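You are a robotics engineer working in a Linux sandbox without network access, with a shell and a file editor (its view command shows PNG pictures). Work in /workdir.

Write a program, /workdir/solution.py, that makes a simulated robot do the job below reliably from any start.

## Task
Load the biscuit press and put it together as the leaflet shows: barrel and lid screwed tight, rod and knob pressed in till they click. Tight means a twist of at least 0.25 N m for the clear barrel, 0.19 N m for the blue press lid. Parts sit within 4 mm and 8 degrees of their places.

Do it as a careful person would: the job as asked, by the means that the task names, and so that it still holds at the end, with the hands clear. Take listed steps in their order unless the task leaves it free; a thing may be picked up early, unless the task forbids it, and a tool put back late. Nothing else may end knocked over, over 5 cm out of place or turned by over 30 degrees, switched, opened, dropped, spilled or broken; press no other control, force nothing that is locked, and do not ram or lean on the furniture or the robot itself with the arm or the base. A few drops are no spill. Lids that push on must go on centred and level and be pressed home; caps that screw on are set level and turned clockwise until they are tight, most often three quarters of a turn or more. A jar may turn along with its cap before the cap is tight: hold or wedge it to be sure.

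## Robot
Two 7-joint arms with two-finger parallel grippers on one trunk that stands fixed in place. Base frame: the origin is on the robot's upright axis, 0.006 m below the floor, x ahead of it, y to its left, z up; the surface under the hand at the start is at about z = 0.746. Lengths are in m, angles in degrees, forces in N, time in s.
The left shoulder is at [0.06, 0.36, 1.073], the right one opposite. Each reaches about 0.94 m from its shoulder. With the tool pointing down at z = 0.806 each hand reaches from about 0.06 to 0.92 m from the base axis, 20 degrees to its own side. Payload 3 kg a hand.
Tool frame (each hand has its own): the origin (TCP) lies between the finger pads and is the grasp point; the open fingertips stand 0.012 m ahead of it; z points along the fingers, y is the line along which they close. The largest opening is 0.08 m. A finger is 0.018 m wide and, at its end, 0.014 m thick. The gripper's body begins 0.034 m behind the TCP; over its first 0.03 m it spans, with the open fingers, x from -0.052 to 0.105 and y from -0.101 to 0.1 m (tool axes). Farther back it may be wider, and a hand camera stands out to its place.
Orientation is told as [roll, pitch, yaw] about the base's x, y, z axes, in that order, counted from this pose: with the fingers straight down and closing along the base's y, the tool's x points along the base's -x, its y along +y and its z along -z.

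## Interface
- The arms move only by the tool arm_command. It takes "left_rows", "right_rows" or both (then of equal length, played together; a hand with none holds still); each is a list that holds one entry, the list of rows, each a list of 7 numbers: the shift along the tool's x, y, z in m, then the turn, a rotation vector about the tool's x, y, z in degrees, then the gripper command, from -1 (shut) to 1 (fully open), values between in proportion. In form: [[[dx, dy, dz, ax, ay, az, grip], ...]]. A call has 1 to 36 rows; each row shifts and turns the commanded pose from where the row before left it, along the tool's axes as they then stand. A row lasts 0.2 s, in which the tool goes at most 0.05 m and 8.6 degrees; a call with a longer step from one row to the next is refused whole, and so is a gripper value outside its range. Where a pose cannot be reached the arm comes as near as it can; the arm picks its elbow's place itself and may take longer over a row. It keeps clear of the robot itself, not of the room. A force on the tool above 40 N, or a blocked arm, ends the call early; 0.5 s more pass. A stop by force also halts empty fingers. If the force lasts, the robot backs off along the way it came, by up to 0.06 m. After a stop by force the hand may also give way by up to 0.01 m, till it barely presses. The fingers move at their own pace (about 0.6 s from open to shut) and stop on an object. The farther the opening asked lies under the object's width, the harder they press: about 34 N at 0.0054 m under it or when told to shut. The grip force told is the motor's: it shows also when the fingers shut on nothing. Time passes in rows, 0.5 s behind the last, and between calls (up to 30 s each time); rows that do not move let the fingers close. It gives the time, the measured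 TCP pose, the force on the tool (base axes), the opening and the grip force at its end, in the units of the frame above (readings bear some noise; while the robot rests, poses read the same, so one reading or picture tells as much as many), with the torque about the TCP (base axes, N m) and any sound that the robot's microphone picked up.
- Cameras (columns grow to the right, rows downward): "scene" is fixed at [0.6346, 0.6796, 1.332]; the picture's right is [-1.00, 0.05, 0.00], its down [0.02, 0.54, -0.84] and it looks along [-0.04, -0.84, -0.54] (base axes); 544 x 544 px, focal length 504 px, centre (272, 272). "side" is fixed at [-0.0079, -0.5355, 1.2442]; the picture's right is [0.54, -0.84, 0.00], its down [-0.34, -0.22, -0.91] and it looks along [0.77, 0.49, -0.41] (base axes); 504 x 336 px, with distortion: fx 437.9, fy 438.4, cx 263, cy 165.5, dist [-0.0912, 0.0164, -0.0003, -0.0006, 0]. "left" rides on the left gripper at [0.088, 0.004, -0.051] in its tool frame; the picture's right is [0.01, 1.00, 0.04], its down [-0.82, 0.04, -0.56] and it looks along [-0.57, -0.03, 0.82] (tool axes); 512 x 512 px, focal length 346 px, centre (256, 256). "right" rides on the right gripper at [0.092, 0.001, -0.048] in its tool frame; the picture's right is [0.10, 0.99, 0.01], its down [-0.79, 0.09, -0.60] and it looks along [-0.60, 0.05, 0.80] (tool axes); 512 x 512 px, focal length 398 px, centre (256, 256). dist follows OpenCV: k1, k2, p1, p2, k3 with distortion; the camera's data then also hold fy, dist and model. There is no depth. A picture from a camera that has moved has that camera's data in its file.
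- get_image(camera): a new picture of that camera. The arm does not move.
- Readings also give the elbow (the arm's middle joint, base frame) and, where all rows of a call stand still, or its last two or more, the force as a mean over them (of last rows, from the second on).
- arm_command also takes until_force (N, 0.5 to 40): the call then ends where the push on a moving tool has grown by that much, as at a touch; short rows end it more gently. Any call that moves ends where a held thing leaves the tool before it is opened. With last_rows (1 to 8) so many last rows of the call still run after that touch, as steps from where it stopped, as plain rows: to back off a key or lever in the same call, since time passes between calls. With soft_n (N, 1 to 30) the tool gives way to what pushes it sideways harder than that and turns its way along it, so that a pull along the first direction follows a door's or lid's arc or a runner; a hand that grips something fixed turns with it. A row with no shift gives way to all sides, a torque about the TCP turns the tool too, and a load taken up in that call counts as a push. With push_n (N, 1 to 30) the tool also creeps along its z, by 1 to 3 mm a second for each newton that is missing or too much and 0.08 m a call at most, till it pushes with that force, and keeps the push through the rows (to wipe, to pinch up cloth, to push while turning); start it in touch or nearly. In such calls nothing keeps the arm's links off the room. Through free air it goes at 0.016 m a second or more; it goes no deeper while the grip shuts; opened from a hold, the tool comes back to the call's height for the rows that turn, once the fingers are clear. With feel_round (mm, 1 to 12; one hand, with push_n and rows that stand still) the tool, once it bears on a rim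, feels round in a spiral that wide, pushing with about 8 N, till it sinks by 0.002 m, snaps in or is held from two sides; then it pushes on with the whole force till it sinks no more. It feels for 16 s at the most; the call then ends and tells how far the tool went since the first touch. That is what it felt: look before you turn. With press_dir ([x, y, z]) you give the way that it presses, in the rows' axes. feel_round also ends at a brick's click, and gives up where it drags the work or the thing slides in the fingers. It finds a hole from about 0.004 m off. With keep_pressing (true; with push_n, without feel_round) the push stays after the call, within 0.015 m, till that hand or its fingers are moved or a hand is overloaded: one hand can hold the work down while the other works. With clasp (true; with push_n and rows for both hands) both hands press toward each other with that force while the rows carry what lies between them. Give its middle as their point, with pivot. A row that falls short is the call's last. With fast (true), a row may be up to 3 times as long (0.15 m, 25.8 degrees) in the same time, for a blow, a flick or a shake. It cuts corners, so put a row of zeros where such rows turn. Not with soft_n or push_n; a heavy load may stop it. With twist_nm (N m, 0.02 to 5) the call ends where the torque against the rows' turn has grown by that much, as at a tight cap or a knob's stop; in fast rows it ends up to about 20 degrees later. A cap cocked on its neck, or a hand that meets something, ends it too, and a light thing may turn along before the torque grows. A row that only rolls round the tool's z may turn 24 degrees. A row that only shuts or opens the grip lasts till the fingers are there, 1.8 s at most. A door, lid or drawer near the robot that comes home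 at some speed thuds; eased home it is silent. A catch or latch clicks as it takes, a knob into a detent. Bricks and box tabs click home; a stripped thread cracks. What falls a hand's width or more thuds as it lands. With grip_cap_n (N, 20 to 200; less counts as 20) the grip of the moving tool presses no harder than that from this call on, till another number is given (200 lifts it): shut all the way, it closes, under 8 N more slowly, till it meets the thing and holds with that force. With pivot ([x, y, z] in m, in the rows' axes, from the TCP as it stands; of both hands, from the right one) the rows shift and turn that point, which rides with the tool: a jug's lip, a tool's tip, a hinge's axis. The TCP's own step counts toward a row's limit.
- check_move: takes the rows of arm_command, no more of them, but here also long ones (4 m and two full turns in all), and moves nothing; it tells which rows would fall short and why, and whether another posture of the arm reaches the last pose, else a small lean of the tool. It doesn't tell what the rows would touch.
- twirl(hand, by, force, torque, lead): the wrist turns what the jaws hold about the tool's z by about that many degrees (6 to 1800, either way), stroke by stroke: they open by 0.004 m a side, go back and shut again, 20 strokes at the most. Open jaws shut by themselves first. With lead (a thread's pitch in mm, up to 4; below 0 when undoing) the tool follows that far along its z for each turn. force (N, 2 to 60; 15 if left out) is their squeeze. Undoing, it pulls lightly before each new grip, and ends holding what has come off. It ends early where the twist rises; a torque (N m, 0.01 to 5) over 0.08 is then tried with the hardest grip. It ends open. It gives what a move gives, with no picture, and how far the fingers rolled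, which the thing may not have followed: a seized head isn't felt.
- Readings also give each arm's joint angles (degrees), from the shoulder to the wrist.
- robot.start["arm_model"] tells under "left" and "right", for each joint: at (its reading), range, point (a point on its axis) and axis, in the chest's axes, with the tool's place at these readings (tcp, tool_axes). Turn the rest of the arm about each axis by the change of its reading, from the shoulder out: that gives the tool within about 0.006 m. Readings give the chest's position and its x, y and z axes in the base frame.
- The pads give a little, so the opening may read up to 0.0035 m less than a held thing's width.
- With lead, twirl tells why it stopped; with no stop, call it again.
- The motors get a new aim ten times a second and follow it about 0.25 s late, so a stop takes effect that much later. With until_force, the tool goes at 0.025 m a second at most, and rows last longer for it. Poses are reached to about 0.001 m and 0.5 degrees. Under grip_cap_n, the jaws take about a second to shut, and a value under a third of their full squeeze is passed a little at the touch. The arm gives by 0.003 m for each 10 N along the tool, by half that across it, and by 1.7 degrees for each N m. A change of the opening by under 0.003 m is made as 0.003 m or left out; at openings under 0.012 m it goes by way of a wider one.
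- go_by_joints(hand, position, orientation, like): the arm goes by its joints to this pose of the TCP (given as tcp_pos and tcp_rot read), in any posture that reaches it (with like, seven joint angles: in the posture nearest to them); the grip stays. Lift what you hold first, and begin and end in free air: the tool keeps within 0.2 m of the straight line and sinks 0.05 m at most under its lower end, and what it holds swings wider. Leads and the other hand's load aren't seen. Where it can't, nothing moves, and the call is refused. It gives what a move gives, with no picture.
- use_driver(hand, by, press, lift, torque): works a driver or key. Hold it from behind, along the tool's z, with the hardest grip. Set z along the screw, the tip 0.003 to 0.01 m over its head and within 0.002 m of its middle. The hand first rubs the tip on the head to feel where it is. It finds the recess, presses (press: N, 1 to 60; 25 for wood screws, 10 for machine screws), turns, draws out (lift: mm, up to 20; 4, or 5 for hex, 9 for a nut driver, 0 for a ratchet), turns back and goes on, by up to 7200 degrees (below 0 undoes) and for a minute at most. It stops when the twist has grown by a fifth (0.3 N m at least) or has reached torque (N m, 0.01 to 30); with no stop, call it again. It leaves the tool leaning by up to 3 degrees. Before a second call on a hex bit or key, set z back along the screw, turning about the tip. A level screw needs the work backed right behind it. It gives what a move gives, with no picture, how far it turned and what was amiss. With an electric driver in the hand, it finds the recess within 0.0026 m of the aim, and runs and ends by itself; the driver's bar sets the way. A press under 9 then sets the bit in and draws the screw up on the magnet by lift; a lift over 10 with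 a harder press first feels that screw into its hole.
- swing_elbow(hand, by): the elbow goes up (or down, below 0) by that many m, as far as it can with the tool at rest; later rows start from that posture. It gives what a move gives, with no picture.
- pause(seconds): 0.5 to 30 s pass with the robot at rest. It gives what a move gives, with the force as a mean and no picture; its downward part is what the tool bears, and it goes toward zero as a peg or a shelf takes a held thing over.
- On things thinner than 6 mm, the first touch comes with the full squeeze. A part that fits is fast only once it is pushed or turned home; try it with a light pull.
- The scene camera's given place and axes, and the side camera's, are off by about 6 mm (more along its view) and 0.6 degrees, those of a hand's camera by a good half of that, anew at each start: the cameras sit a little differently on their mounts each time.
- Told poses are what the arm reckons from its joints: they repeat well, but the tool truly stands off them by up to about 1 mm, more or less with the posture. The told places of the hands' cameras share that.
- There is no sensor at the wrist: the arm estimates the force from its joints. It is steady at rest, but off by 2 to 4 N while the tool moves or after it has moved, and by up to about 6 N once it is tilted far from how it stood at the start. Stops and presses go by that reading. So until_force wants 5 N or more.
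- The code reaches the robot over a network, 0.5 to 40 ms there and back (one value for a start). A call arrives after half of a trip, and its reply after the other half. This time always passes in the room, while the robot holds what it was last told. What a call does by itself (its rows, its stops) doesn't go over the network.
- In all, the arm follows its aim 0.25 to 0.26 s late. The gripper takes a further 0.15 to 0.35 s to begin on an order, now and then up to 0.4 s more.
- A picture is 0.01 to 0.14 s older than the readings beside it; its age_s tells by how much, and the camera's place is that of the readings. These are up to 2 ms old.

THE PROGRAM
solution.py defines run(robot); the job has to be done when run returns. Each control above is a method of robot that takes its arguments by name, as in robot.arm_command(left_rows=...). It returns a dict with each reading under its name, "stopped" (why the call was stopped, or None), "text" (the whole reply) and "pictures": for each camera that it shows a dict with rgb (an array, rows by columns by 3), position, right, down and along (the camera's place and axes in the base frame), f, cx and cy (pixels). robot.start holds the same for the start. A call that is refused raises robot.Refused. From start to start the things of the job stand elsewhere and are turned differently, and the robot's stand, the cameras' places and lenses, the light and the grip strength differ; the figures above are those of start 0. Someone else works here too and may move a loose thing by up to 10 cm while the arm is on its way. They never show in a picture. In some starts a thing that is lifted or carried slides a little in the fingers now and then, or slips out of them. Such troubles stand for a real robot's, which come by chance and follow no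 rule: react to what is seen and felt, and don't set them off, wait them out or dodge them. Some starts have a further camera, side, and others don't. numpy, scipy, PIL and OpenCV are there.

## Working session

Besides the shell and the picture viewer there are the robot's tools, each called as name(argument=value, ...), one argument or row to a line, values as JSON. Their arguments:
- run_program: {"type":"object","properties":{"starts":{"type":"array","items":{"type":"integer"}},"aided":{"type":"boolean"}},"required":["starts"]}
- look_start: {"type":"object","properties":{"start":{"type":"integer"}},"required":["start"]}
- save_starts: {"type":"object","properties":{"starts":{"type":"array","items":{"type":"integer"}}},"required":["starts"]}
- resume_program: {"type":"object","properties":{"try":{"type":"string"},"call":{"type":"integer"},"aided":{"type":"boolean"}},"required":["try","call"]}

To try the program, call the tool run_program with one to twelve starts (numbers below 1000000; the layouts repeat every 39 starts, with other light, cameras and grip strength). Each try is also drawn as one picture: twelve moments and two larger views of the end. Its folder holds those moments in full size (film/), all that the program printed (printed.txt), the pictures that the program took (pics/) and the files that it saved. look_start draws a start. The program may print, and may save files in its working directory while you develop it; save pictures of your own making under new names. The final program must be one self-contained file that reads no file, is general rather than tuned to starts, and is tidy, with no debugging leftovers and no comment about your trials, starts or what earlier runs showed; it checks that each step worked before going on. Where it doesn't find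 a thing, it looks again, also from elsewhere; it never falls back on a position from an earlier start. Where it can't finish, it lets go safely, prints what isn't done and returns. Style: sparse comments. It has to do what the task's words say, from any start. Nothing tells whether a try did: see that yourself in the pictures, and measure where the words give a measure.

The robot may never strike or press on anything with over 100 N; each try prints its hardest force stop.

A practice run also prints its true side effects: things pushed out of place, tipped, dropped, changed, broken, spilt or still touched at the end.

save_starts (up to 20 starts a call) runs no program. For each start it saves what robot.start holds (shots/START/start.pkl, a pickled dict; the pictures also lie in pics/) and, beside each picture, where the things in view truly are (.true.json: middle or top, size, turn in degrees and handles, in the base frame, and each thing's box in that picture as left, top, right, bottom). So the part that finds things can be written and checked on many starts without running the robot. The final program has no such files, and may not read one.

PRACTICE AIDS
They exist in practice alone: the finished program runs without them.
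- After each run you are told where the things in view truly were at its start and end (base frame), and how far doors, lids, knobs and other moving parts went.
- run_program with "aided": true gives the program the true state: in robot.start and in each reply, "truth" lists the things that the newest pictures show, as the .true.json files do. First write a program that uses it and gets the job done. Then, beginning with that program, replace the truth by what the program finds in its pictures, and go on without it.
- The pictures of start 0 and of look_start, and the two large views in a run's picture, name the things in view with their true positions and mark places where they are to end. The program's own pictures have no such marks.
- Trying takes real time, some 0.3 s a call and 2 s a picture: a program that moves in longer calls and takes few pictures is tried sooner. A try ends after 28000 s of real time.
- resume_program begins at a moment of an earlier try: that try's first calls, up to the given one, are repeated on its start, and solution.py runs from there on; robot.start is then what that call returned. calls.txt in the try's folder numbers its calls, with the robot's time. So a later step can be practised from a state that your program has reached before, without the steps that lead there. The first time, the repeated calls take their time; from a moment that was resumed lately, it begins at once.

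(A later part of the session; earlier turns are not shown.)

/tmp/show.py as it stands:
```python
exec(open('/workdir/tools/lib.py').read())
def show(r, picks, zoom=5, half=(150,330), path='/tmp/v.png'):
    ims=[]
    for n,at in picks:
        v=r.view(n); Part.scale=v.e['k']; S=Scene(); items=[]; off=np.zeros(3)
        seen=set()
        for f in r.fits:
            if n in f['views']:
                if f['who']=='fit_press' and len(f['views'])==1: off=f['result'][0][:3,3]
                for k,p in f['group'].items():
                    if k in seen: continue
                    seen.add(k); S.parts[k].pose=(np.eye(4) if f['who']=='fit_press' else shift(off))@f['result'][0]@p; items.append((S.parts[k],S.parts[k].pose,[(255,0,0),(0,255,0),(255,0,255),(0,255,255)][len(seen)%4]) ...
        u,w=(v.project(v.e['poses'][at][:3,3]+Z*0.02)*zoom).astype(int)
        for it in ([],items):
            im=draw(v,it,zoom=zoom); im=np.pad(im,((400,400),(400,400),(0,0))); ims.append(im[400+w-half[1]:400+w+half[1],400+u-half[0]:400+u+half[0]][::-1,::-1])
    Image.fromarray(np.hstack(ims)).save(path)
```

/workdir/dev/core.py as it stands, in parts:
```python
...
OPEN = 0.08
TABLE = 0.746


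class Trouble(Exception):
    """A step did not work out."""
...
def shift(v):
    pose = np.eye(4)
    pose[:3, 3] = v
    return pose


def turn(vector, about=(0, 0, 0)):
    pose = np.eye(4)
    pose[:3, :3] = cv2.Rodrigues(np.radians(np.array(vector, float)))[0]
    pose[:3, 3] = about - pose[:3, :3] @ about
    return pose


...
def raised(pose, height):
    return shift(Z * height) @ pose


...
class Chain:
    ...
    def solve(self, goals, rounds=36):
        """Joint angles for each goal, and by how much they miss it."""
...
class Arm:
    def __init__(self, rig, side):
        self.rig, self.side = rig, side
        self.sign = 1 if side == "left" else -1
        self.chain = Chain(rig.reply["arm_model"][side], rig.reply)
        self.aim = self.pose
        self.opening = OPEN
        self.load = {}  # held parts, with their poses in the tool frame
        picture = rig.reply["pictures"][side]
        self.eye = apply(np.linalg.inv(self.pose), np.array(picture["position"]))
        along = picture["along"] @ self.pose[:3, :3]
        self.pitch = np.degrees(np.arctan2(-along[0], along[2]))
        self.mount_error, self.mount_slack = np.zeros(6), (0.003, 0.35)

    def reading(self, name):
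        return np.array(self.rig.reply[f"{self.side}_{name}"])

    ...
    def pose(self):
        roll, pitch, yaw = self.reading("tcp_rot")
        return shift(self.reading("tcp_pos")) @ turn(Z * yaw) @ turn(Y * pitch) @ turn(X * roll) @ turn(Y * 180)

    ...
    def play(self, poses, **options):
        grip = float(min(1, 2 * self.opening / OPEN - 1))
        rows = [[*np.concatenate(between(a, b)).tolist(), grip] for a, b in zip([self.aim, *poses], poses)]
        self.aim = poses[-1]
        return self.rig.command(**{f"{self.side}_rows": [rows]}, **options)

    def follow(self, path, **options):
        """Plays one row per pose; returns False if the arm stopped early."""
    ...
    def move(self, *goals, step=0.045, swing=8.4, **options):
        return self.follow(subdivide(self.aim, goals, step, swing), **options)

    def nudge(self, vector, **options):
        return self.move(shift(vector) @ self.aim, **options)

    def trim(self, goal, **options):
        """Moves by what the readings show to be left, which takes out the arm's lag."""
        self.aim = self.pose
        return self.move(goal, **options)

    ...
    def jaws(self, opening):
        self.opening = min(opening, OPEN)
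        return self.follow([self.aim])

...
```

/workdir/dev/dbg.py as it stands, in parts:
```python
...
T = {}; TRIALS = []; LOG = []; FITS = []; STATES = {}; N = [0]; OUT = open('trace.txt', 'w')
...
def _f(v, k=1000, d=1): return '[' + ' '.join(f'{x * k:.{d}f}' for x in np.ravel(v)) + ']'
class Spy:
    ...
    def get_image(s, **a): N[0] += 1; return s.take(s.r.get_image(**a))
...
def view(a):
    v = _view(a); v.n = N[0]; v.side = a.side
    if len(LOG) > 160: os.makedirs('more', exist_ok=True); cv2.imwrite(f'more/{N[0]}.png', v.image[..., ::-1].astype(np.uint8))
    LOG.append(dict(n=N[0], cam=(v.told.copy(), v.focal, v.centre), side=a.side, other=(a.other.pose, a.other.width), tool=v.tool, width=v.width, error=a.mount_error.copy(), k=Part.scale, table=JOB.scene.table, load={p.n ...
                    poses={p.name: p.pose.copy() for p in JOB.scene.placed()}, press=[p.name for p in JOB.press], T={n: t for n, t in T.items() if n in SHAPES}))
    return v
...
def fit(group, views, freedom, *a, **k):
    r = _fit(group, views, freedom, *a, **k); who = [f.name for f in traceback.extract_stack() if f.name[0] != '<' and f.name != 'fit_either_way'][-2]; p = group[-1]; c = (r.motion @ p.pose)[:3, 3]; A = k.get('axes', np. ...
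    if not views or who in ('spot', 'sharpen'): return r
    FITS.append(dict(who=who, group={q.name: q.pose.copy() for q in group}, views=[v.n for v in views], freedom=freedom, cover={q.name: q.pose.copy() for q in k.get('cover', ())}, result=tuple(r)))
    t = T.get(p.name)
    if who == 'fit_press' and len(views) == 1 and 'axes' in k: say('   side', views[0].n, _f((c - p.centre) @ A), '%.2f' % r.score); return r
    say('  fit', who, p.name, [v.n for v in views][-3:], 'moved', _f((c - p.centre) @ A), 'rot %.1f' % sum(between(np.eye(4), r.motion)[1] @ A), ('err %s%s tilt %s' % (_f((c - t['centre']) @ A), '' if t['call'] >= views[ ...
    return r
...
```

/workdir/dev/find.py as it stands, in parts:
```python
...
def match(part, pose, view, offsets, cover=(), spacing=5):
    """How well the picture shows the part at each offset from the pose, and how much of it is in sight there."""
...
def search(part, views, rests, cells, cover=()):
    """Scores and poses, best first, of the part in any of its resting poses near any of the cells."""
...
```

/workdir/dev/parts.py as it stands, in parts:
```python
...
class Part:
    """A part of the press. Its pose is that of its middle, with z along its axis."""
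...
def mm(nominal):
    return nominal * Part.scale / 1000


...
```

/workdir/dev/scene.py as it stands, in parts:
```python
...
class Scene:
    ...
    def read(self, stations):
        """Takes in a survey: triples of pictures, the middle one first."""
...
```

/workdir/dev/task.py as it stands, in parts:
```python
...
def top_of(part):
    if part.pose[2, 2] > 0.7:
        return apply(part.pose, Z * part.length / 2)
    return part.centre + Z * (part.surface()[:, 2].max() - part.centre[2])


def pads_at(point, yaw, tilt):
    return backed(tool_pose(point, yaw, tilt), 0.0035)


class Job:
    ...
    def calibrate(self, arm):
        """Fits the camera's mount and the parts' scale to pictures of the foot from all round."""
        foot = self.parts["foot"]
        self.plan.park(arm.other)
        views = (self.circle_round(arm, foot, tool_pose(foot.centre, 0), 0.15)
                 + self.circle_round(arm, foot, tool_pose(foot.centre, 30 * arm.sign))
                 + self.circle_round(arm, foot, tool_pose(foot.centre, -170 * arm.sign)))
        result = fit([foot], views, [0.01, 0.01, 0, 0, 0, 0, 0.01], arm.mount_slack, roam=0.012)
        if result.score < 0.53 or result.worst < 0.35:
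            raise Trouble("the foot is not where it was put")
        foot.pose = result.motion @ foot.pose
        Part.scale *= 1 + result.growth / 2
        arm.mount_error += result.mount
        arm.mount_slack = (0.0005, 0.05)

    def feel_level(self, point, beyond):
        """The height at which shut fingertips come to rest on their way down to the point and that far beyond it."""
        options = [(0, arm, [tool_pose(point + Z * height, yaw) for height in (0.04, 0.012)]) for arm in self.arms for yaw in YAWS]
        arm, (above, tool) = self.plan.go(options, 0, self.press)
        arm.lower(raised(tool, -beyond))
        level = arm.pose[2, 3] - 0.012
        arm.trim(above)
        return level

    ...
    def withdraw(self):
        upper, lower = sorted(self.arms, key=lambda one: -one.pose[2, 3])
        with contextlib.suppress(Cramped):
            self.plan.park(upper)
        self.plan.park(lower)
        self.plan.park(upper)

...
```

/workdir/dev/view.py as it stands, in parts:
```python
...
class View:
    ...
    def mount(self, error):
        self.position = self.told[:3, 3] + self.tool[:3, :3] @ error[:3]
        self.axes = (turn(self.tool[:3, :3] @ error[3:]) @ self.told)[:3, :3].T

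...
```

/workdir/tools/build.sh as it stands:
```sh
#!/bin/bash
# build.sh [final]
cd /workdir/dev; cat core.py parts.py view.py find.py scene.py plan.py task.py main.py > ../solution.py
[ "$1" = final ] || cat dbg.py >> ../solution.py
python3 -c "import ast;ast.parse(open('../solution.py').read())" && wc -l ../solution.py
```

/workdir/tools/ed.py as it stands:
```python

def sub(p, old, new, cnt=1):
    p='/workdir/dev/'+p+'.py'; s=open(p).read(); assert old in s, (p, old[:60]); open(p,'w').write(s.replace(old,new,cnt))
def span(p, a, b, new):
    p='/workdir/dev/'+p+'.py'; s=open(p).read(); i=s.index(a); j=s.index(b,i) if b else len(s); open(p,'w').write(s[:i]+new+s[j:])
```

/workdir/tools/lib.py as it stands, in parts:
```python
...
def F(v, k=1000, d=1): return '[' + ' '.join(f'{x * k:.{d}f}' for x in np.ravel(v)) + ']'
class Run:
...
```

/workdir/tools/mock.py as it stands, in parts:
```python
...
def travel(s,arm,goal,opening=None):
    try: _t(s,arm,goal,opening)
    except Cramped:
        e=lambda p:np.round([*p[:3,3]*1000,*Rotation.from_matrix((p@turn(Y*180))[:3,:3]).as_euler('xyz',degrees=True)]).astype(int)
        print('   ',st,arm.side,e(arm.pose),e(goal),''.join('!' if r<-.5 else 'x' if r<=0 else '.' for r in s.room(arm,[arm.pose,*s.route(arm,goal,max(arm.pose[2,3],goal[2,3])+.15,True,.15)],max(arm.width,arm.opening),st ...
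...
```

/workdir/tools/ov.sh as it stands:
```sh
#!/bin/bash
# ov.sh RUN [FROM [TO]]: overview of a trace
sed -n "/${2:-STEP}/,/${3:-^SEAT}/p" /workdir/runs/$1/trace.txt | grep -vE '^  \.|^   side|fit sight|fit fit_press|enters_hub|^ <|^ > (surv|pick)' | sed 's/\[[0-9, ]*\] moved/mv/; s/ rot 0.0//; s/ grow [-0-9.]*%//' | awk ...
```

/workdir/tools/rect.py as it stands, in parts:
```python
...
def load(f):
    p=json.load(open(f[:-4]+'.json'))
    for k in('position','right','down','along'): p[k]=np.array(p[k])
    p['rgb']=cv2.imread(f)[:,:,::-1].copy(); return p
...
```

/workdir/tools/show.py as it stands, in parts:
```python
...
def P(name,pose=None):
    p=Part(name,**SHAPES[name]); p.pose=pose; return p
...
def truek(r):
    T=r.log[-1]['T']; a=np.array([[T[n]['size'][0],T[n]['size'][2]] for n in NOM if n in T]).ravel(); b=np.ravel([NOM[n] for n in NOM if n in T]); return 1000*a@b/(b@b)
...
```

View /tmp/o.png

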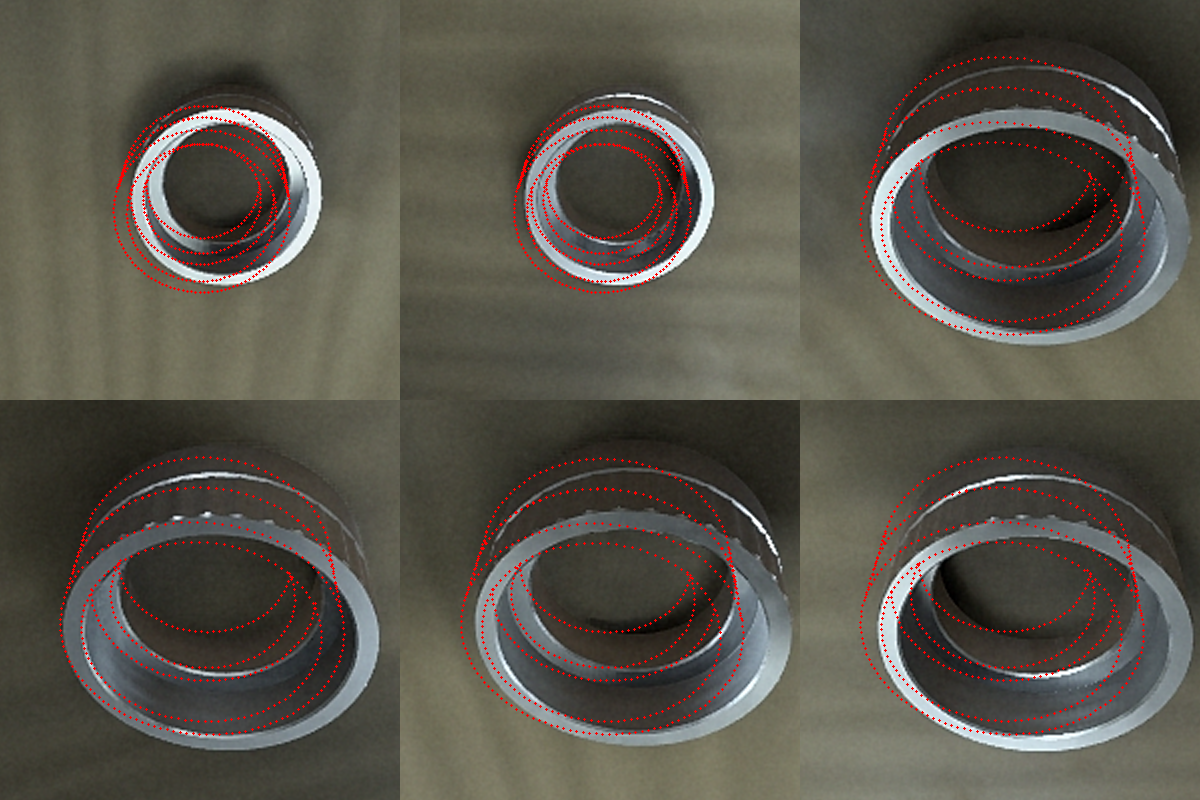

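```bash
cd /workdir && cat > /tmp/c.py <<'E'
exec(open('/workdir/tools/show.py').read())
for name in sys.argv[1:]:
  r=Run(name)
  for f in [f for f in r.fits if f['who']=='calibrate']:
    err=np.zeros(6); vs=[r.view(n,err) for n in f['views']]; Part.scale=vs[0].e['k']
    p=P('foot',f['group']['foot']); along=vs[0].axes[2]@vs[0].tool[:3,:3]
    for d in (0,0.005,-0.005,0.01,-0.01):
        err[:3]=along*d; t=time.time()
        res=fit([p],vs,[0.01,0.01,0,0,0,0,0.01],(0.003,0.35),roam=0.012)
        print(name,vs[0].side,d,'score %.3f %.2f'%(res.score,res.worst),F(err[:3]+res.mount[:3]),F(res.mount[3:],1,2),'k %.3f/%.3f'%(Part.scale*(1+res.growth),truek(r)),'%.1fs'%(time.time()-t))
E
python3 /tmp/c.py 063_start184 046_start150 063_start183
```

```text
063_start184 left 0 score 0.730 0.71 [-3.0 -1.3 3.5] [-0.12 -0.10 0.04] k 0.921/0.926 0.4s
063_start184 left 0.005 score 0.731 0.72 [-3.1 -1.4 3.7] [-0.13 -0.12 0.03] k 0.920/0.926 0.2s
063_start184 left -0.005 score 0.684 0.64 [1.9 -1.2 -3.7] [0.00 -0.35 0.03] k 0.945/0.926 0.2s
063_start184 left 0.01 score 0.735 0.72 [-3.6 -1.3 3.8] [-0.14 -0.05 0.02] k 0.922/0.926 0.2s
063_start184 left -0.01 score 0.609 0.53 [6.4 -0.8 -0.2] [-0.30 -1.30 0.04] k 0.901/0.926 0.2s
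063_start184 right 0 score 0.573 0.47 [0.2 -2.1 7.7] [0.76 -1.49 0.05] k 0.897/0.926 0.3s
063_start184 right 0.005 score 0.641 0.58 [-1.9 -4.1 2.6] [0.46 -0.82 0.09] k 0.960/0.926 0.2s
063_start184 right -0.005 score 0.581 0.49 [3.3 -2.8 8.6] [0.41 -2.12 0.07] k 0.891/0.926 0.2s
063_start184 right 0.01 score 0.758 0.73 [-8.1 -2.7 9.8] [0.77 -0.03 0.05] k 0.925/0.926 0.2s
063_start184 right -0.01 score 0.556 0.43 [4.9 -3.6 5.2] [-0.02 -2.21 0.10] k 0.899/0.926 0.2s
046_start150 right 0 score 0.797 0.77 [-2.8 -0.7 8.2] [0.16 0.14 0.02] k 1.071/1.070 0.3s
046_start150 right 0.005 score 0.797 0.77 [-2.9 -0.7 8.3] [0.14 0.16 0.01] k 1.070/1.070 0.2s
046_start150 right -0.005 score 0.682 0.57 [4.0 -1.3 2.2] [0.05 -0.79 0.03] k 1.109/1.070 0.2s
046_start150 right 0.01 score 0.793 0.76 [-5.0 -0.7 8.5] [0.18 0.59 -0.00] k 1.067/1.070 0.2s
046_start150 right -0.01 score 0.586 0.49 [11.4 -1.8 8.0] [-0.09 -2.50 0.04] k 1.049/1.070 0.2s
046_start150 left 0 score 0.610 0.50 [3.4 -4.8 0.6] [-0.49 -1.06 0.11] k 1.112/1.070 0.3s
046_start150 left 0.005 score 0.733 0.70 [-4.7 -2.8 8.6] [-0.00 0.04 0.05] k 1.067/1.070 0.2s
046_start150 left -0.005 score 0.540 0.45 [1.5 -0.6 -1.1] [0.23 -0.07 0.02] k 1.079/1.070 0.2s
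046_start150 left 0.01 score 0.743 0.70 [-6.0 -2.8 8.6] [0.02 0.29 0.05] k 1.070/1.070 0.2s
046_start150 left -0.01 score 0.499 0.37 [7.3 -2.9 5.2] [-0.23 -2.06 0.10] k 1.047/1.070 0.2s
063_start183 left 0 score 0.724 0.65 [3.6 -1.5 -7.2] [0.10 0.46 0.04] k 0.957/0.961 0.3s
063_start183 left 0.005 score 0.723 0.65 [3.3 -1.6 -6.9] [0.07 0.49 0.05] k 0.955/0.961 0.2s
063_start183 left -0.005 score 0.724 0.65 [3.9 -1.4 -7.4] [0.11 0.41 0.04] k 0.959/0.961 0.2s
063_start183 left 0.01 score 0.498 0.29 [-2.8 -0.9 -2.1] [-0.12 1.66 0.03] k 0.957/0.961 0.2s
063_start183 left -0.01 score 0.723 0.65 [5.0 -1.4 -7.7] [0.13 0.31 0.02] k 0.954/0.961 0.2s
063_start183 right 0 score 0.780 0.74 [3.9 -0.5 -6.8] [0.21 0.69 -0.00] k 0.957/0.961 0.3s
063_start183 right 0.005 score 0.780 0.74 [3.4 -0.3 -6.6] [0.27 0.77 -0.01] k 0.955/0.961 0.2s
063_start183 right -0.005 score 0.778 0.73 [4.7 -0.5 -7.1] [0.22 0.53 0.01] k 0.960/0.961 0.2s
063_start183 right 0.01 score 0.582 0.44 [-2.8 -0.7 -2.8] [0.13 1.72 0.02] k 0.974/0.961 0.2s
063_start183 right -0.01 score 0.778 0.73 [5.0 -0.4 -7.2] [0.22 0.50 0.01] k 0.961/0.961 0.2s
```

```bash
cd /workdir && cat > /tmp/e.py <<'E'
exec(open('/workdir/tools/ed.py').read())
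span('task','''        result = fit([foot], views, [0.01, 0.01, 0, 0, 0, 0, 0.01], arm.mount_slack, roam=0.012)
''','''    def feel_level(''','''
        def fitted(depth):  # the camera's place is least well known along its view
            arm.mount_error[:] = *arm.along * depth, 0, 0, 0
            return fit([foot], views, [0.01, 0.01, 0, 0, 0, 0, 0.01], MOUNT_SLACK, roam=0.012)

        depth = max(np.linspace(-0.018, 0.018, 10), key=lambda one: fitted(one).score)
        result = fitted(depth + fitted(depth).mount[:3] @ arm.along)
        if result.score < 0.53 or result.worst < 0.35:
            arm.mount_error[:], arm.mount_slack = 0, MOUNT_SLACK
            raise Trouble("the foot is not where it was put")
        foot.pose = result.motion @ foot.pose
        Part.scale *= 1 + result.growth / 2
        arm.mount_error += result.mount
        arm.mount_slack = (0.0005, 0.05)

''')
sub('core','''        along = picture["along"] @ self.pose[:3, :3]
        self.pitch = np.degrees(np.arctan2(-along[0], along[2]))
        self.mount_error, self.mount_slack = np.zeros(6), (0.003, 0.35)
''','''        self.along = picture["along"] @ self.pose[:3, :3]
        self.pitch = np.degrees(np.arctan2(-self.along[0], self.along[2]))
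        self.mount_error, self.mount_slack = np.zeros(6), MOUNT_SLACK
''')
sub('core','''TABLE = 0.746
''','''TABLE = 0.746
MOUNT_SLACK = 0.003, 0.35  # how far a hand camera may be off its told place and axes
''')
sub('dbg',"""if not views or who in ('spot', 'sharpen'): return r""","""if not views or who in ('spot', 'sharpen') or who == 'fitted' and traceback.extract_stack()[-3].name == '<lambda>': return r
    who = who.replace('fitted', 'calibrate')""")
sub('dbg',"_f(r.mount[:3])","_f(r.mount[:3] + views[-1].error[:3])")
E
grep -q "MOUNT_SLACK" dev/core.py || python3 /tmp/e.py; grep -n "def calibrate" -A24 dev/task.py | tail -19; W=170 bash tools/ov.sh 063_start188 "STEP .* load the dough" "STEP .* click in the rod"
```

```text
167-                 + self.circle_round(arm, foot, tool_pose(foot.centre, -170 * arm.sign)))
168-
169-        def fitted(depth):  # the camera's place is least well known along its view
170-            arm.mount_error[:] = *arm.along * depth, 0, 0, 0
171-            return fit([foot], views, [0.01, 0.01, 0, 0, 0, 0, 0.01], MOUNT_SLACK, roam=0.012)
172-
173-        depth = max(np.linspace(-0.018, 0.018, 10), key=lambda one: fitted(one).score)
174-        result = fitted(depth + fitted(depth).mount[:3] @ arm.along)
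175-        if result.score < 0.53 or result.worst < 0.35:
176-            arm.mount_error[:], arm.mount_slack = 0, MOUNT_SLACK
177-            raise Trouble("the foot is not where it was put")
178-        foot.pose = result.motion @ foot.pose
179-        Part.scale *= 1 + result.growth / 2
180-        arm.mount_error += result.mount
181-        arm.mount_slack = (0.0005, 0.05)
182-
183-    def feel_level(self, point, beyond):
184-        """The height at which shut fingertips come to rest on their way down to the point and that far beyond it."""
185-        options = [(0, arm, [tool_pose(point + Z * height, yaw) for height in (0.04, 0.012)]) for arm in self.arms for yaw in YAWS]
STEP 1061 load the dough
  fit locate dough mv [-1.0 0.3 -0.5] err [0.1 -0.4 -0.6] tilt 0 score 0.80 0.81
  fit refined dough mv [0.6 -1.4 0.0] err [0.8 -64.3 19.1] tilt 0  score 0.26 0.00
STEP 1102 put in the piston
  fit locate piston mv [-5.8 -8.9 -0.7] err [-6.0 -5.1 -0.5] tilt 0 score 0.22 0.17
  fit locate piston mv [0.6 -4.4 -0.2] err [0.4 -0.5 -0.0] tilt 0 score 0.80 0.82
FAILED 1118 put in the piston Slipped('the piston slipped out of the fingers') ['add', 'insert', 'present', 'go', 'travel', 'follow', 'check_load']
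   presence foot 0.65/1 piston 0.03/39 rod 0.41/4 lid 0.79/2 collar 0.71/4 handle 0.49/5 knob 0.70/2
   spot piston [672 -105 748] z1.0 0 score 0.70 rival 0.23 err [-1 -0 0] tilt 0
   press err [-1.8 -0.3 0.6] score 0.55
STEP 1233 put in the piston
  fit locate piston mv [-2.0 -8.8 -1.1] err [-1.8 -8.4 -0.9] tilt 0 score 0.32 0.24
  fit locate piston mv [0.6 -0.5 -0.2] err [0.8 -0.2 0.0] tilt 0 score 0.78 0.82
FAILED 1247 put in the piston Slipped('the piston slipped out of the fingers') ['add', 'insert', 'present', 'go', 'travel', 'follow', 'check_load']
   presence foot 0.60/2 piston 0.73/2 rod 0.40/4 lid 0.77/2 collar 0.72/4 handle 0.50/5 knob 0.72/2
   press err [0.7 -0.3 0.6] score 0.50
STEP 1365 put in the piston
  fit locate piston mv [-1.8 -7.0 -0.8] err [-3.1 -9.0 -0.6] tilt 0 score 0.28 0.22
  fit locate piston mv [1.8 1.2 -0.1] err [0.5 -0.8 0.1] tilt 0 score 0.78 0.81
  SIGHT piston shift [-0.0 0.3 0.1] turn [0.1 -1.8 0.0] relerr [0.3 0.4 -0.4] blind [0.3 0.1 -0.5] tilt 0
 > sink 1393 right  
  fit refined piston mv [-0.1 0.1 0.4] err [0.8 2.0 86.8] tilt 0  score 0.21 0.20
STEP 1408 click in the rod
```

```bash
cd /workdir && sed -n '/STEP .* load the dough/,/STEP .* put in the piston/p' runs/063_start188/trace.txt | cut -c1-210 | sed -n 5,48p; echo; for r in 183 189; do W=170 bash tools/ov.sh 063_start$r "STEP .* load the dough" "STEP .* put in the piston"; done
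```

```text
  . 1064 go/travel l 12 1472 [753.4 186.4 869.8] [-0 0 -90] F [-2 -1 -1] Tz 0.07 -0.26 w 80.0 0.1  [2 44 15 85 -13 53 -69]
  . 1067 locate/circle_round l 6 1475 [753.7 186.3 868.9] [0 0 0] F [-1 0 0] Tz 0.01 -0.22 w 80.0 0.1  
  fit locate dough [1066, 1069] moved [-1.0 0.3 -0.5] rot 0.0 err [0.1 -0.4 -0.6] tilt 0 grow -0.2% score 0.80 0.81
  . 1070 go/travel l 1 1477 [753.2 186.4 842.4] [-0 -0 0] F [-3 -1 0] Tz -0.03 -0.11 w 57.0 0.1  [15 45 -1 86 1 49 14]
  . 1071 reach/trim l 10 1480 [753.9 186.4 793.8] [-0 -0 -0] F [-2 -1 -3] Tz 0.19 -0.21 w 57.0 0.0  
  . 1072 grip/jaws l 1 1481 [753.7 186.4 793.5] [0 -0 -0] F [-1 -1 -2] Tz 0.08 -0.21 w 49.0 0.1  
  . 1073 grip/jaws l 1 1482 [753.8 186.6 793.7] [0 -0 -0] F [-1 -1 -1] Tz 0.08 -0.22 w 38.4 2.4 !! {'stopped': 'stopped in row 1 (left hand): the held thing left the tool; the commanded p'} 
  . 1074 grip/jaws l 1 1483 [752.8 186.5 794.0] [0 -0 -0] F [-1 -0 -2] Tz 0.01 -0.24 w 38.4 1.3  
  . 1075 pick/grip l 8 1485 [752.8 186.5 794.0] [0 -0 -0] F [-1 -0 -2] Tz 0.0 -0.21 w 38.4 1.4  
  . 1076 pick/grip l 3 1486 [752.7 186.6 804.8] [0 -0 -0] F [-1 -1 -4] Tz 0.03 -0.19 w 38.4 1.6  
  . 1077 grip/squeeze l 2 1487 [752.8 186.6 804.7] [0 -0 -0] F [-1 -1 -4] Tz 0.03 -0.21 w 38.4 1.7  
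  . 1078 grip/squeeze l 2 1488 [752.8 186.6 804.8] [0 -0 -0] F [-1 -1 -4] Tz 0.03 -0.22 w 38.4 1.6  
  . 1079 grip/squeeze l 2 1489 [752.8 186.6 804.8] [0 -0 -0] F [-1 -1 -4] Tz 0.02 -0.21 w 38.4 1.4  
  . 1080 pick/grip l 3 1490 [753.2 186.6 793.9] [0 -0 -0] F [-0 -1 -2] Tz 0.21 -0.21 w 38.4 1.7  
  . 1081 pick/nudge l 3 1491 [752.5 186.7 823.3] [0 -0 -0] F [-2 -0 -3] Tz -0.08 -0.21 w 38.4 1.5  
  . 1082 travel/travel l 24 1497 [577.4 67.0 829.5] [-0 -0 -75] F [-1 -1 -1] Tz 0.06 -0.11 w 38.7 3.4  [16 30 13 117 -11 34 -38]
  . 1083 go/travel l 11 1500 [477.1 0.3 947.5] [0 -0 -75] F [0 -1 -2] Tz 0.01 -0.08 w 38.7 2.3 !! {'stopped': 'stopped in row 11 (left hand): the held thing left the tool; the commanded '} [20 10 21 126 -6 44 -
  . 1084 gripping/squeeze l 2 1500 [477.3 0.4 947.1] [0 -0 -75] F [0 -0 -1] Tz 0.01 -0.07 w 38.7 2.6  
  . 1085 gripping/squeeze l 2 1501 [477.1 0.2 947.7] [0 -0 -75] F [0 -1 -1] Tz 0.09 -0.06 w 38.1 0.0 !! {'stopped': 'stopped in row 1 (left hand): the held thing left the tool; the commanded p'} 
  . 1086 gripping/squeeze l 2 1502 [477.2 0.3 947.5] [0 -0 -75] F [0 -1 -2] Tz 0.1 -0.06 w 38.1 0.1  
  . 1087 gripping/squeeze l 2 1503 [477.2 0.3 947.5] [0 -0 -75] F [0 -1 -2] Tz 0.1 -0.08 w 38.1 0.1  
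  . 1088 gripping/squeeze l 2 1504 [477.2 0.3 947.5] [0 -0 -75] F [0 -1 -2] Tz 0.1 -0.06 w 38.1 0.0  
  . 1089 gripping/squeeze l 2 1505 [477.2 0.3 947.5] [0 -0 -75] F [0 -1 -2] Tz 0.1 -0.07 w 38.1 0.1  
  . 1090 gripping/squeeze l 2 1506 [477.2 0.3 947.5] [0 -0 -75] F [0 -1 -1] Tz 0.09 -0.08 w 38.1 0.1  
  . 1091 gripping/squeeze l 2 1506 [477.2 0.3 947.5] [0 -0 -75] F [0 -1 -2] Tz 0.1 -0.06 w 38.1 0.1  
  . 1092 gripping/squeeze l 2 1507 [477.2 0.3 947.5] [0 -0 -75] F [0 -1 -2] Tz 0.09 -0.07 w 38.1 0.1  
  . 1093 park/travel l 12 1511 [422.3 423.3 1095.2] [0 20 0] F [-2 -2 -1] Tz -0.04 -0.05 w 38.1 0.2  [-5 -20 -3 134 -4 86 -7]
  . 1094 go/travel r 20 1516 [566.2 -62.9 896.4] [-0 -27 145] F [-2 -0 0] Tz -0.19 -0.05 w 80.0 0.1  [2 29 24 108 14 60 -129]
  . 1097 go/travel r 6 1518 [509.6 -104.4 895.6] [0 -27 108] F [-0 1 1] Tz 0.0 0.03 w 80.0 0.0  [-2 13 26 134 37 38 -115]
  . 1100 go/travel r 6 1521 [461.0 -107.0 895.6] [-0 -28 82] F [-0 -1 1] Tz -0.22 -0.02 w 80.0 0.1  [1 4 31 147 61 22 -106]
  fit fit_press foot [1096, 1099, 1102] moved [4.1 -0.9 0.0] rot 0.0 err [0.7 -0.3 0.6] tilt 0  score 0.64 0.62
   side 1096 [-0.0 0.4 -0.5] 0.66
   side 1099 [0.0 0.5 -0.3] 0.57
   side 1102 [-0.0 0.4 -0.5] 0.59
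  fit refined dough [1096, 1099, 1102] moved [0.6 -1.4 0.0] rot 0.0 err [0.8 -64.3 19.1] tilt 0  score 0.26 0.00
STEP 1102 put in the piston

STEP 424 load the dough
  fit locate dough mv [-2.9 -1.5 -0.2] err [0.1 -0.6 -0.6] tilt 0 score 0.85 0.87
  fit refined dough mv [-0.6 -0.5 1.0] err [-14.4 -87.6 32.0] tilt 90  score 0.00 0.00
FAILED 476 load the dough Trouble('the dough is not in its place') ['add', 'check']
   presence foot 0.64/1 dough 0.09/91 piston 0.71/2 rod 0.27/7 lid 0.78/0 collar 0.68/1 handle 0.64/3 knob 0.64/4
   spot dough [490 85 763] z0.0 0 score 0.55 rival 0.17 err [-1 1 0] tilt 90
   press err [0.5 1.1 -0.4] score 0.62
STEP 585 load the dough
  fit locate dough mv [-0.0 0.3 -0.6] err [-1.2 0.2 -0.5] tilt 90 score 0.77 0.73
 > set_down 602 right
  fit locate dough mv [-9.1 9.5 -0.6] err [0.4 0.2 -0.9] tilt 0 score 0.81 0.84
  SIGHT dough shift [-0.3 -0.4 -17.0] turn [-0.1 -1.5 -0.0] relerr [-0.7 0.3 3.3] blind [-0.5 0.7 20.3] tilt 0
 > sink 648 right  
  fit refined dough mv [-0.3 -0.5 -0.2] err [0.2 -0.6 -0.2] tilt 0  score 0.55 0.51
STEP 665 put in the piston
STEP 559 load the dough
  fit locate dough mv [-0.1 -6.9 -0.7] err [0.0 -0.9 -1.3] tilt 0 score 0.79 0.79
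  fit refined dough mv [-0.2 -0.1 -0.1] err [-175.2 -58.8 34.2] tilt 90  score 0.00 0.00
FAILED 610 load the dough Trouble('the dough is not in its place') ['add', 'check']
   presence foot 0.61/1 dough 0.17/184 piston 0.71/6 rod 0.31/7 lid 0.81/1 collar 0.60/7 handle 0.59/7 knob 0.65/8
   spot dough [625 85 752] z0.0 0 score 0.54 rival 0.16 err [-2 0 -1] tilt 90
   press err [-0.4 -0.2 -0.8] score 0.59
STEP 720 load the dough
  fit locate dough mv [0.7 0.8 0.0] rot -0.0 err [-1.4 -0.9 -0.5] tilt 90 score 0.62 0.61
 > set_down 737 left
FAILED 742 load the dough Slipped('the dough slipped out of the fingers') ['add', 'insert', 'take', 'set_down', 'lower', 'trim', 'move', 'follow', 'check_load']
   presence foot 0.61/1 dough 0.67/4 piston 0.71/6 rod 0.30/7 lid 0.80/1 collar 0.50/7 handle 0.58/7 knob 0.63/8
   press err [-0.4 -0.2 -0.8] score 0.59
STEP 862 load the dough
  fit locate dough mv [-1.7 -3.5 -0.6] err [0.1 -0.6 -1.2] tilt 180 score 0.79 0.79
  fit refined dough mv [0.0 -0.3 -0.6] err [-0.2 0.2 -2.0] tilt 180  score 0.63 0.63
STEP 911 put in the piston
```

```bash
cd /workdir && python3 - <<'E'
import glob,re,numpy as np,collections
D=collections.defaultdict(list)
for f in sorted(glob.glob('runs/0[4-6]*/trace.txt')):
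    L=[l for l in open(f) if not l.startswith('  .')]
    for l,nx in zip(L,L[1:]):
        m=re.match(r'  fit refined (\w+) .* err \[(.*?)\](\(old\))? tilt (\S+).*score (\S+) (\S+)',l)
        if m and 'fit sight' not in nx:
            e=np.linalg.norm(np.array(m[2].split(),float)); D[m[1]].append((e,float(m[5]),float(m[6]),bool(m[3]),f.split('/')[1],m[4]))
for n,v in D.items():
    g=np.array([x[1:3] for x in v if x[0]<6 and not x[3]])
    print('CHECK',n,len(g),'score',np.sort(g[:,0])[:5],np.median(g[:,0]),'worst',np.sort(g[:,1])[:5],'| bad',[(round(x[0]),x[1],x[2],x[4][:3]+x[4][9:]) for x in v if x[0]>=6 and not x[3]])
E
```

```text
CHECK disc 59 score [0.43 0.46 0.47 0.54 0.55] 0.7 worst [0.31 0.47 0.48 0.52 0.55] | bad [(8, 0.56, 0.61, '042138'), (7, 0.44, 0.48, '042142'), (8, 0.38, 0.42, '042143'), (8, 0.54, 0.49, '047156'), (8, 0.5, 0.46, '048156'), (8, 0.68, 0.63, '048156'), (6, 0.36, 0.23, '048156'), (9, 0.5, 0.43, '049156'), (7, 0.37, 0.36, '049156'), (6, 0.38, 0.39, '049156'), (7, 0.41, 0.42, '049156'), (10, 0.51, 0.5, '050156'), (6, 0.68, 0.63, '053157'), (7, 0.84, 0.88, '062177')]
CHECK barrel 58 score [0.42 0.43 0.43 0.43 0.44] 0.53 worst [0.35 0.38 0.39 0.39 0.4 ] | bad []
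CHECK dough 44 score [0.35 0.36 0.41 0.45 0.47] 0.565 worst [0.03 0.03 0.13 0.15 0.28] | bad [(94, 0.0, 0.0, '063183'), (67, 0.26, 0.0, '063188'), (188, 0.0, 0.0, '063189')]
CHECK piston 44 score [0.48 0.5  0.51 0.52 0.53] 0.585 worst [0.44 0.46 0.47 0.48 0.49] | bad [(87, 0.21, 0.2, '063188')]
CHECK rod 44 score [0.36 0.37 0.37 0.37 0.37] 0.42 worst [0.28 0.29 0.29 0.33 0.33] | bad [(209, 0.02, 0.0, '063184'), (28, 0.05, 0.0, '063184'), (73, 0.08, 0.0, '063188')]
CHECK lid 40 score [0.56 0.56 0.57 0.58 0.58] 0.635 worst [0.48 0.5  0.57 0.57 0.57] | bad [(11, 0.16, 0.15, '053154')]
CHECK collar 39 score [0.58 0.58 0.61 0.61 0.61] 0.64 worst [0.56 0.57 0.58 0.59 0.59] | bad []
CHECK handle 38 score [0.51 0.52 0.53 0.55 0.55] 0.585 worst [0.33 0.36 0.38 0.38 0.39] | bad []
CHECK knob 73 score [0.42 0.51 0.51 0.51 0.51] 0.56 worst [0.42 0.45 0.46 0.46 0.47] | bad []
```

```bash
cd /workdir; cat > /tmp/d.py <<'E'
import glob,re,pickle,numpy as np
for f in sorted(glob.glob('runs/0[56][239]*/trace.txt')):
    t=open(f).read()
    if 'load the dough' not in t: continue
    L=pickle.load(open(f.replace('trace.txt','log.pkl'),'rb'))[0]
    if L[0]['n']>10: continue
    a=t[t.index('load the dough'):]; a=a[:a.index('put in the piston')] if 'put in the piston' in a else a
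    a=a.split('FAILED')[0]
    w=re.findall(r'(pick/nudge|go/travel|travel/travel|insert/trim) . .* w (\S+) (\S+)',a); w=[(x[1],x[2]) for x in w if float(x[1])<45]
    s=re.search(r'SIGHT dough shift \[\S+ \S+ (\S+)\]',a)
    print(f[5:8]+f[14:17],'%.1f>%.1f'%(1e3*L[35]['T']['dough']['size'][0],1e3*min(L[-1]['T']['dough']['size'][:2])),'w',w[0][0],'F',*[x[1] for x in w],'slide',s and s[1],'alarms',a.count('left the tool'),'otherslips',len(re.findall('FAILED.*Slipped',t)))
E
python3 /tmp/d.py
```

```text
053154 39.0>39.0 w 34.1 F 2.5 2.5 2.5 2.2 slide 0.9 alarms 1 otherslips 4
053158 37.0>37.0 w 31.4 F 1.8 11.7 slide None alarms 3 otherslips 1
053160 40.0>40.0 w 37.1 F 2.0 3.5 1.9 slide None alarms 1 otherslips 2
053161 37.0>37.0 w 33.2 F 2.0 2.0 1.5 1.5 1.9 slide 0.0 alarms 1 otherslips 0
053162 39.0>39.0 w 35.4 F 1.5 1.5 2.9 2.3 1.9 slide -19.3 alarms 2 otherslips 0
059166 39.0>39.0 w 35.7 F 2.0 3.6 1.3 0.9 1.7 slide -25.8 alarms 1 otherslips 0
059167 38.0>38.0 w 34.4 F 2.2 1.3 3.8 2.8 2.7 slide -18.7 alarms 0 otherslips 0
059168 37.0>37.0 w 33.3 F 1.1 1.6 1.9 3.5 2.1 slide -14.6 alarms 0 otherslips 5
059169 40.0>40.0 w 36.4 F 1.2 1.9 1.6 1.8 1.4 slide -19.1 alarms 1 otherslips 0
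059170 39.0>39.0 w 35.3 F 1.9 3.6 2.9 2.1 slide -22.2 alarms 2 otherslips 0
059171 41.0>41.0 w 36.4 F 1.4 3.2 0.1 slide None alarms 4 otherslips 2
062172 39.0>39.0 w 36.2 F 1.0 1.6 1.7 1.0 1.8 slide -4.1 alarms 0 otherslips 0
062173 41.0>41.0 w 36.4 F 1.7 3.3 0.0 slide -21.0 alarms 2 otherslips 0
062174 41.0>41.0 w 34.7 F 1.2 1.8 2.7 2.2 slide -13.7 alarms 1 otherslips 1
062175 40.0>40.0 w 35.4 F 2.1 1.7 2.0 4.4 3.1 slide -12.7 alarms 0 otherslips 0
062176 40.0>40.0 w 37.1 F 2.8 3.8 0.1 slide -22.4 alarms 1 otherslips 0
062178 38.0>38.0 w 35.0 F 1.9 1.4 1.5 1.1 1.2 slide -4.9 alarms 0 otherslips 0
062179 37.0>37.0 w 30.8 F 2.1 1.6 1.4 2.0 1.3 slide -4.8 alarms 2 otherslips 0
063180 41.0>41.0 w 37.0 F 2.2 2.6 3.8 1.4 1.7 slide -23.1 alarms 1 otherslips 2
063181 36.0>36.0 w 31.7 F 1.7 1.8 2.3 1.7 2.2 slide -0.4 alarms 1 otherslips 0
063182 36.0>36.0 w 33.6 F 1.9 3.3 3.3 1.4 1.2 slide -19.1 alarms 0 otherslips 0
063183 37.0>37.0 w 34.2 F 1.7 3.4 1.3 slide None alarms 2 otherslips 0
063184 36.0>36.0 w 32.4 F 1.4 2.1 3.4 2.5 2.2 slide -15.9 alarms 0 otherslips 0
063185 41.0>41.0 w 36.3 F 3.2 2.6 2.7 2.5 slide 0.4 alarms 1 otherslips 0
063186 36.0>36.0 w 32.6 F 1.3 1.9 2.4 1.6 1.8 slide -19.5 alarms 5 otherslips 0
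063187 39.0>39.0 w 34.8 F 1.7 2.3 2.4 2.0 2.3 slide 1.0 alarms 1 otherslips 0
063188 42.0>42.0 w 38.4 F 1.5 3.4 2.3 slide None alarms 3 otherslips 5
063189 42.0>42.0 w 38.5 F 1.9 3.7 2.5 slide None alarms 1 otherslips 1
```

```bash
cd /workdir && for r in 183 189; do sed -n '/STEP .* load the dough/,/FAILED/p' runs/063_start$r/trace.txt | sed '/FAILED/q' | grep -v "squeeze" | sed -n '/reach.trim/,/park/p' | cut -c1-165 | sed 's/Tz.* w /w /'; done
```

```text
  . 434 reach/trim l 10 668 [789.2 168.1 798.6] [0 0 0] F [1 -0 1] w 53.1 0.0  
  . 435 grip/jaws l 1 668 [789.1 168.3 798.7] [-0 0 0] F [2 0 1] w 45.1 0.1  
  . 436 grip/jaws l 1 670 [789.1 168.1 798.9] [-0 0 0] F [2 -0 2] w 33.9 6.4  
  . 437 pick/grip l 8 670 [789.2 168.1 799.2] [-0 0 0] F [2 -0 2] w 28.8 10.8 !! {'stopped': 'stopped in row 1 (left hand): the held thing left the tool
  . 438 pick/grip l 8 672 [788.3 168.5 799.4] [0 0 0] F [2 -2 0] w 33.9 0.2  
  . 439 pick/grip l 3 673 [787.7 168.8 810.3] [0 0 0] F [1 0 -0] w 33.9 1.2  
  . 443 pick/grip l 3 678 [788.5 168.2 798.0] [0 0 0] F [1 -0 3] w 34.2 1.1  
  . 444 pick/nudge l 3 680 [787.7 169.0 828.6] [0 0 0] F [0 1 -0] w 34.2 1.7  
  . 445 travel/travel l 19 684 [586.2 55.8 833.8] [-0 -0 -75] F [-0 1 1] w 34.9 3.4  [17 31 13 114 -11 36 -37]
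  . 446 go/travel l 11 687 [479.7 -0.7 937.4] [0 0 -75] F [-1 -1 0] w 33.9 1.3  [21 12 20 125 -6 44 -30]
  . 447 go/travel r 18 691 [618.8 -118.7 987.6] [3 -25 138] F [0 1 -0] w 80.0 0.1 !! {'stopped': 'stopped in row 18 (left hand): the held thing left th
  . 448 go/travel r 2 692 [627.1 -104.3 984.3] [0 -26 145] F [0 2 1] w 80.0 0.1  [6 28 14 93 15 76 -131]
  . 451 go/travel r 6 695 [524.6 -138.7 966.2] [-0 -26 108] F [1 0 -0] w 80.0 0.1  [5 3 14 132 35 49 -113]
  . 454 go/travel r 11 701 [440.7 -108.1 951.6] [0 -26 70] F [0 1 -1] w 80.0 0.1  [13 -9 22 153 55 22 -84]
  fit fit_press foot [450, 453, 456] moved [0.8 0.5 0.0] rot 0.0 err [1.2 0.1 -0.4] tilt 0  score 0.69 0.68
   side 450 [0.0 0.3 -0.7] 0.62
   side 453 [0.0 0.5 -0.5] 0.65
   side 456 [-0.0 0.4 -0.6] 0.65
  . 466 park/travel r 14 713 [424.1 -429.6 1092.4] [0 20 -0] F [-1 1 -1] w 80.0 0.1  [-25 -20 14 133 1 86 -12]
  . 569 reach/trim l 10 807 [622.0 47.2 791.4] [0 0 -15] F [-0 0 -0] w 57.0 0.0  
  . 570 grip/jaws l 1 808 [622.1 47.2 791.3] [-0 0 -15] F [-0 0 -1] w 49.0 0.2  
  . 571 grip/jaws l 1 809 [622.2 47.0 791.8] [-0 0 -15] F [-1 -1 0] w 38.5 2.5  
  . 572 pick/grip l 8 811 [622.2 47.1 791.8] [-0 0 -15] F [-1 -1 0] w 38.5 1.6  
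  . 573 pick/grip l 3 812 [622.1 47.2 803.2] [-0 0 -15] F [0 -0 -2] w 38.4 1.7  
  . 577 pick/grip l 3 816 [622.1 47.2 793.6] [-0 0 -15] F [0 -1 3] w 38.6 3.1  
  . 578 pick/nudge l 3 817 [621.5 47.4 821.3] [-0 0 -15] F [-0 -0 -1] w 38.5 1.9  
  . 579 travel/travel l 14 821 [576.9 42.0 826.0] [0 0 -75] F [0 -1 -1] w 38.9 3.7  [9 33 23 114 -22 37 -28]
  . 580 go/travel l 11 824 [457.1 31.8 947.5] [-0 0 -75] F [0 -0 -1] w 38.6 2.5  [5 6 34 133 -4 43 -32]
  . 581 go/travel r 18 825 [423.4 -420.0 1094.3] [1 21 3] F [-1 -1 0] w 79.7 0.1 !! {'stopped': 'stopped in row 1 (left hand): the held thing left the 
  . 582 go/travel r 18 829 [605.8 -77.7 984.6] [-0 -26 145] F [-3 -1 -0] w 79.7 0.1  [15 25 7 97 19 74 -131]
  . 585 go/travel r 6 832 [498.3 -111.1 967.5] [-0 -26 108] F [1 -1 1] w 79.7 0.0  [16 1 8 135 36 47 -110]
  . 588 go/travel r 6 835 [412.3 -79.6 953.1] [0 -25 70] F [1 0 1] w 79.7 0.0  [23 -10 18 155 52 19 -76]
  fit fit_press foot [584, 587, 590] moved [-0.7 -0.8 0.0] rot 0.0 err [0.0 -0.0 -0.8] tilt 0  score 0.65 0.66
   side 584 [0.0 0.6 0.0] 0.61
   side 587 [-0.0 0.4 0.0] 0.60
   side 590 [0.0 0.6 0.1] 0.62
  . 600 park/travel r 14 848 [419.4 -425.9 1097.1] [0 21 -0] F [-3 3 -0] w 79.7 0.0  [-17 -20 7 133 -1 88 -10]
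```

```bash
cd /workdir; cat > exp.py <<'E'
def go(s):
    part = s.parts['dough']; arm = s.arms[0]; s.withdraw()
    def truth():
        s.rig.robot.get_image(camera='scene'); return np.array(T['dough']['centre'])
    width = mm(38.5)
    for i, pinch in enumerate([4.5, 5.5, 4.5, 5.5, 3, 6.5, 4.5, 5.5, 3, 6.5, 4.5, 5.5]):
        c = truth()
        if T['dough'].get('tilt', 0) > 20: print('fell'); return
        part.pose = shift(c); yaw = -15 - 20 * (i % 4)
        tool = pads_at(top_of(part) - Z * mm(26), yaw, 0)
        s.plan.travel(arm, raised(tool, 0.06), width + 0.016); arm.trim(tool, step=0.01)
        arm.jaws(width + 0.008); log = []
        arm.opening = width - pinch / 1000
        for _ in range(4):
            arm.play([tool]); arm.aim = arm.aim; log.append('%.1f/%.1f' % (1e3 * (width - arm.width), arm.reading('finger_force')))
        arm.nudge(Z * 0.04, step=0.01)
        far = shift([-0.06, 0.15, 0.06]) @ turn(Z * 60, tool[:3, 3]) @ raised(tool, 0.04)
        arm.load = {part: np.linalg.solve(tool, part.pose)}
        try:
            arm.move(far, step=0.02); f1 = arm.reading('finger_force')
            arm.follow([arm.aim] * 72)
            arm.move(raised(tool, 0.04), step=0.02); f2 = arm.reading('finger_force')
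        except Slipped: print('slipped')
        arm.load = {}
        d = truth()[2] - c[2] - (arm.pose[2, 3] - tool[2, 3])
        print('pinch', pinch, *log, 'F', f1, f2, 'slide %.0f' % (1e3 * d), T['dough']['size'])
        arm.trim(raised(tool, -d), step=0.005); arm.jaws(width + 0.016); arm.nudge(Z * 0.06)
go(s)
E
bash tools/build.sh; echo "063_start189 559 exec" > resume.txt
```

```text
2100 ../solution.py
```

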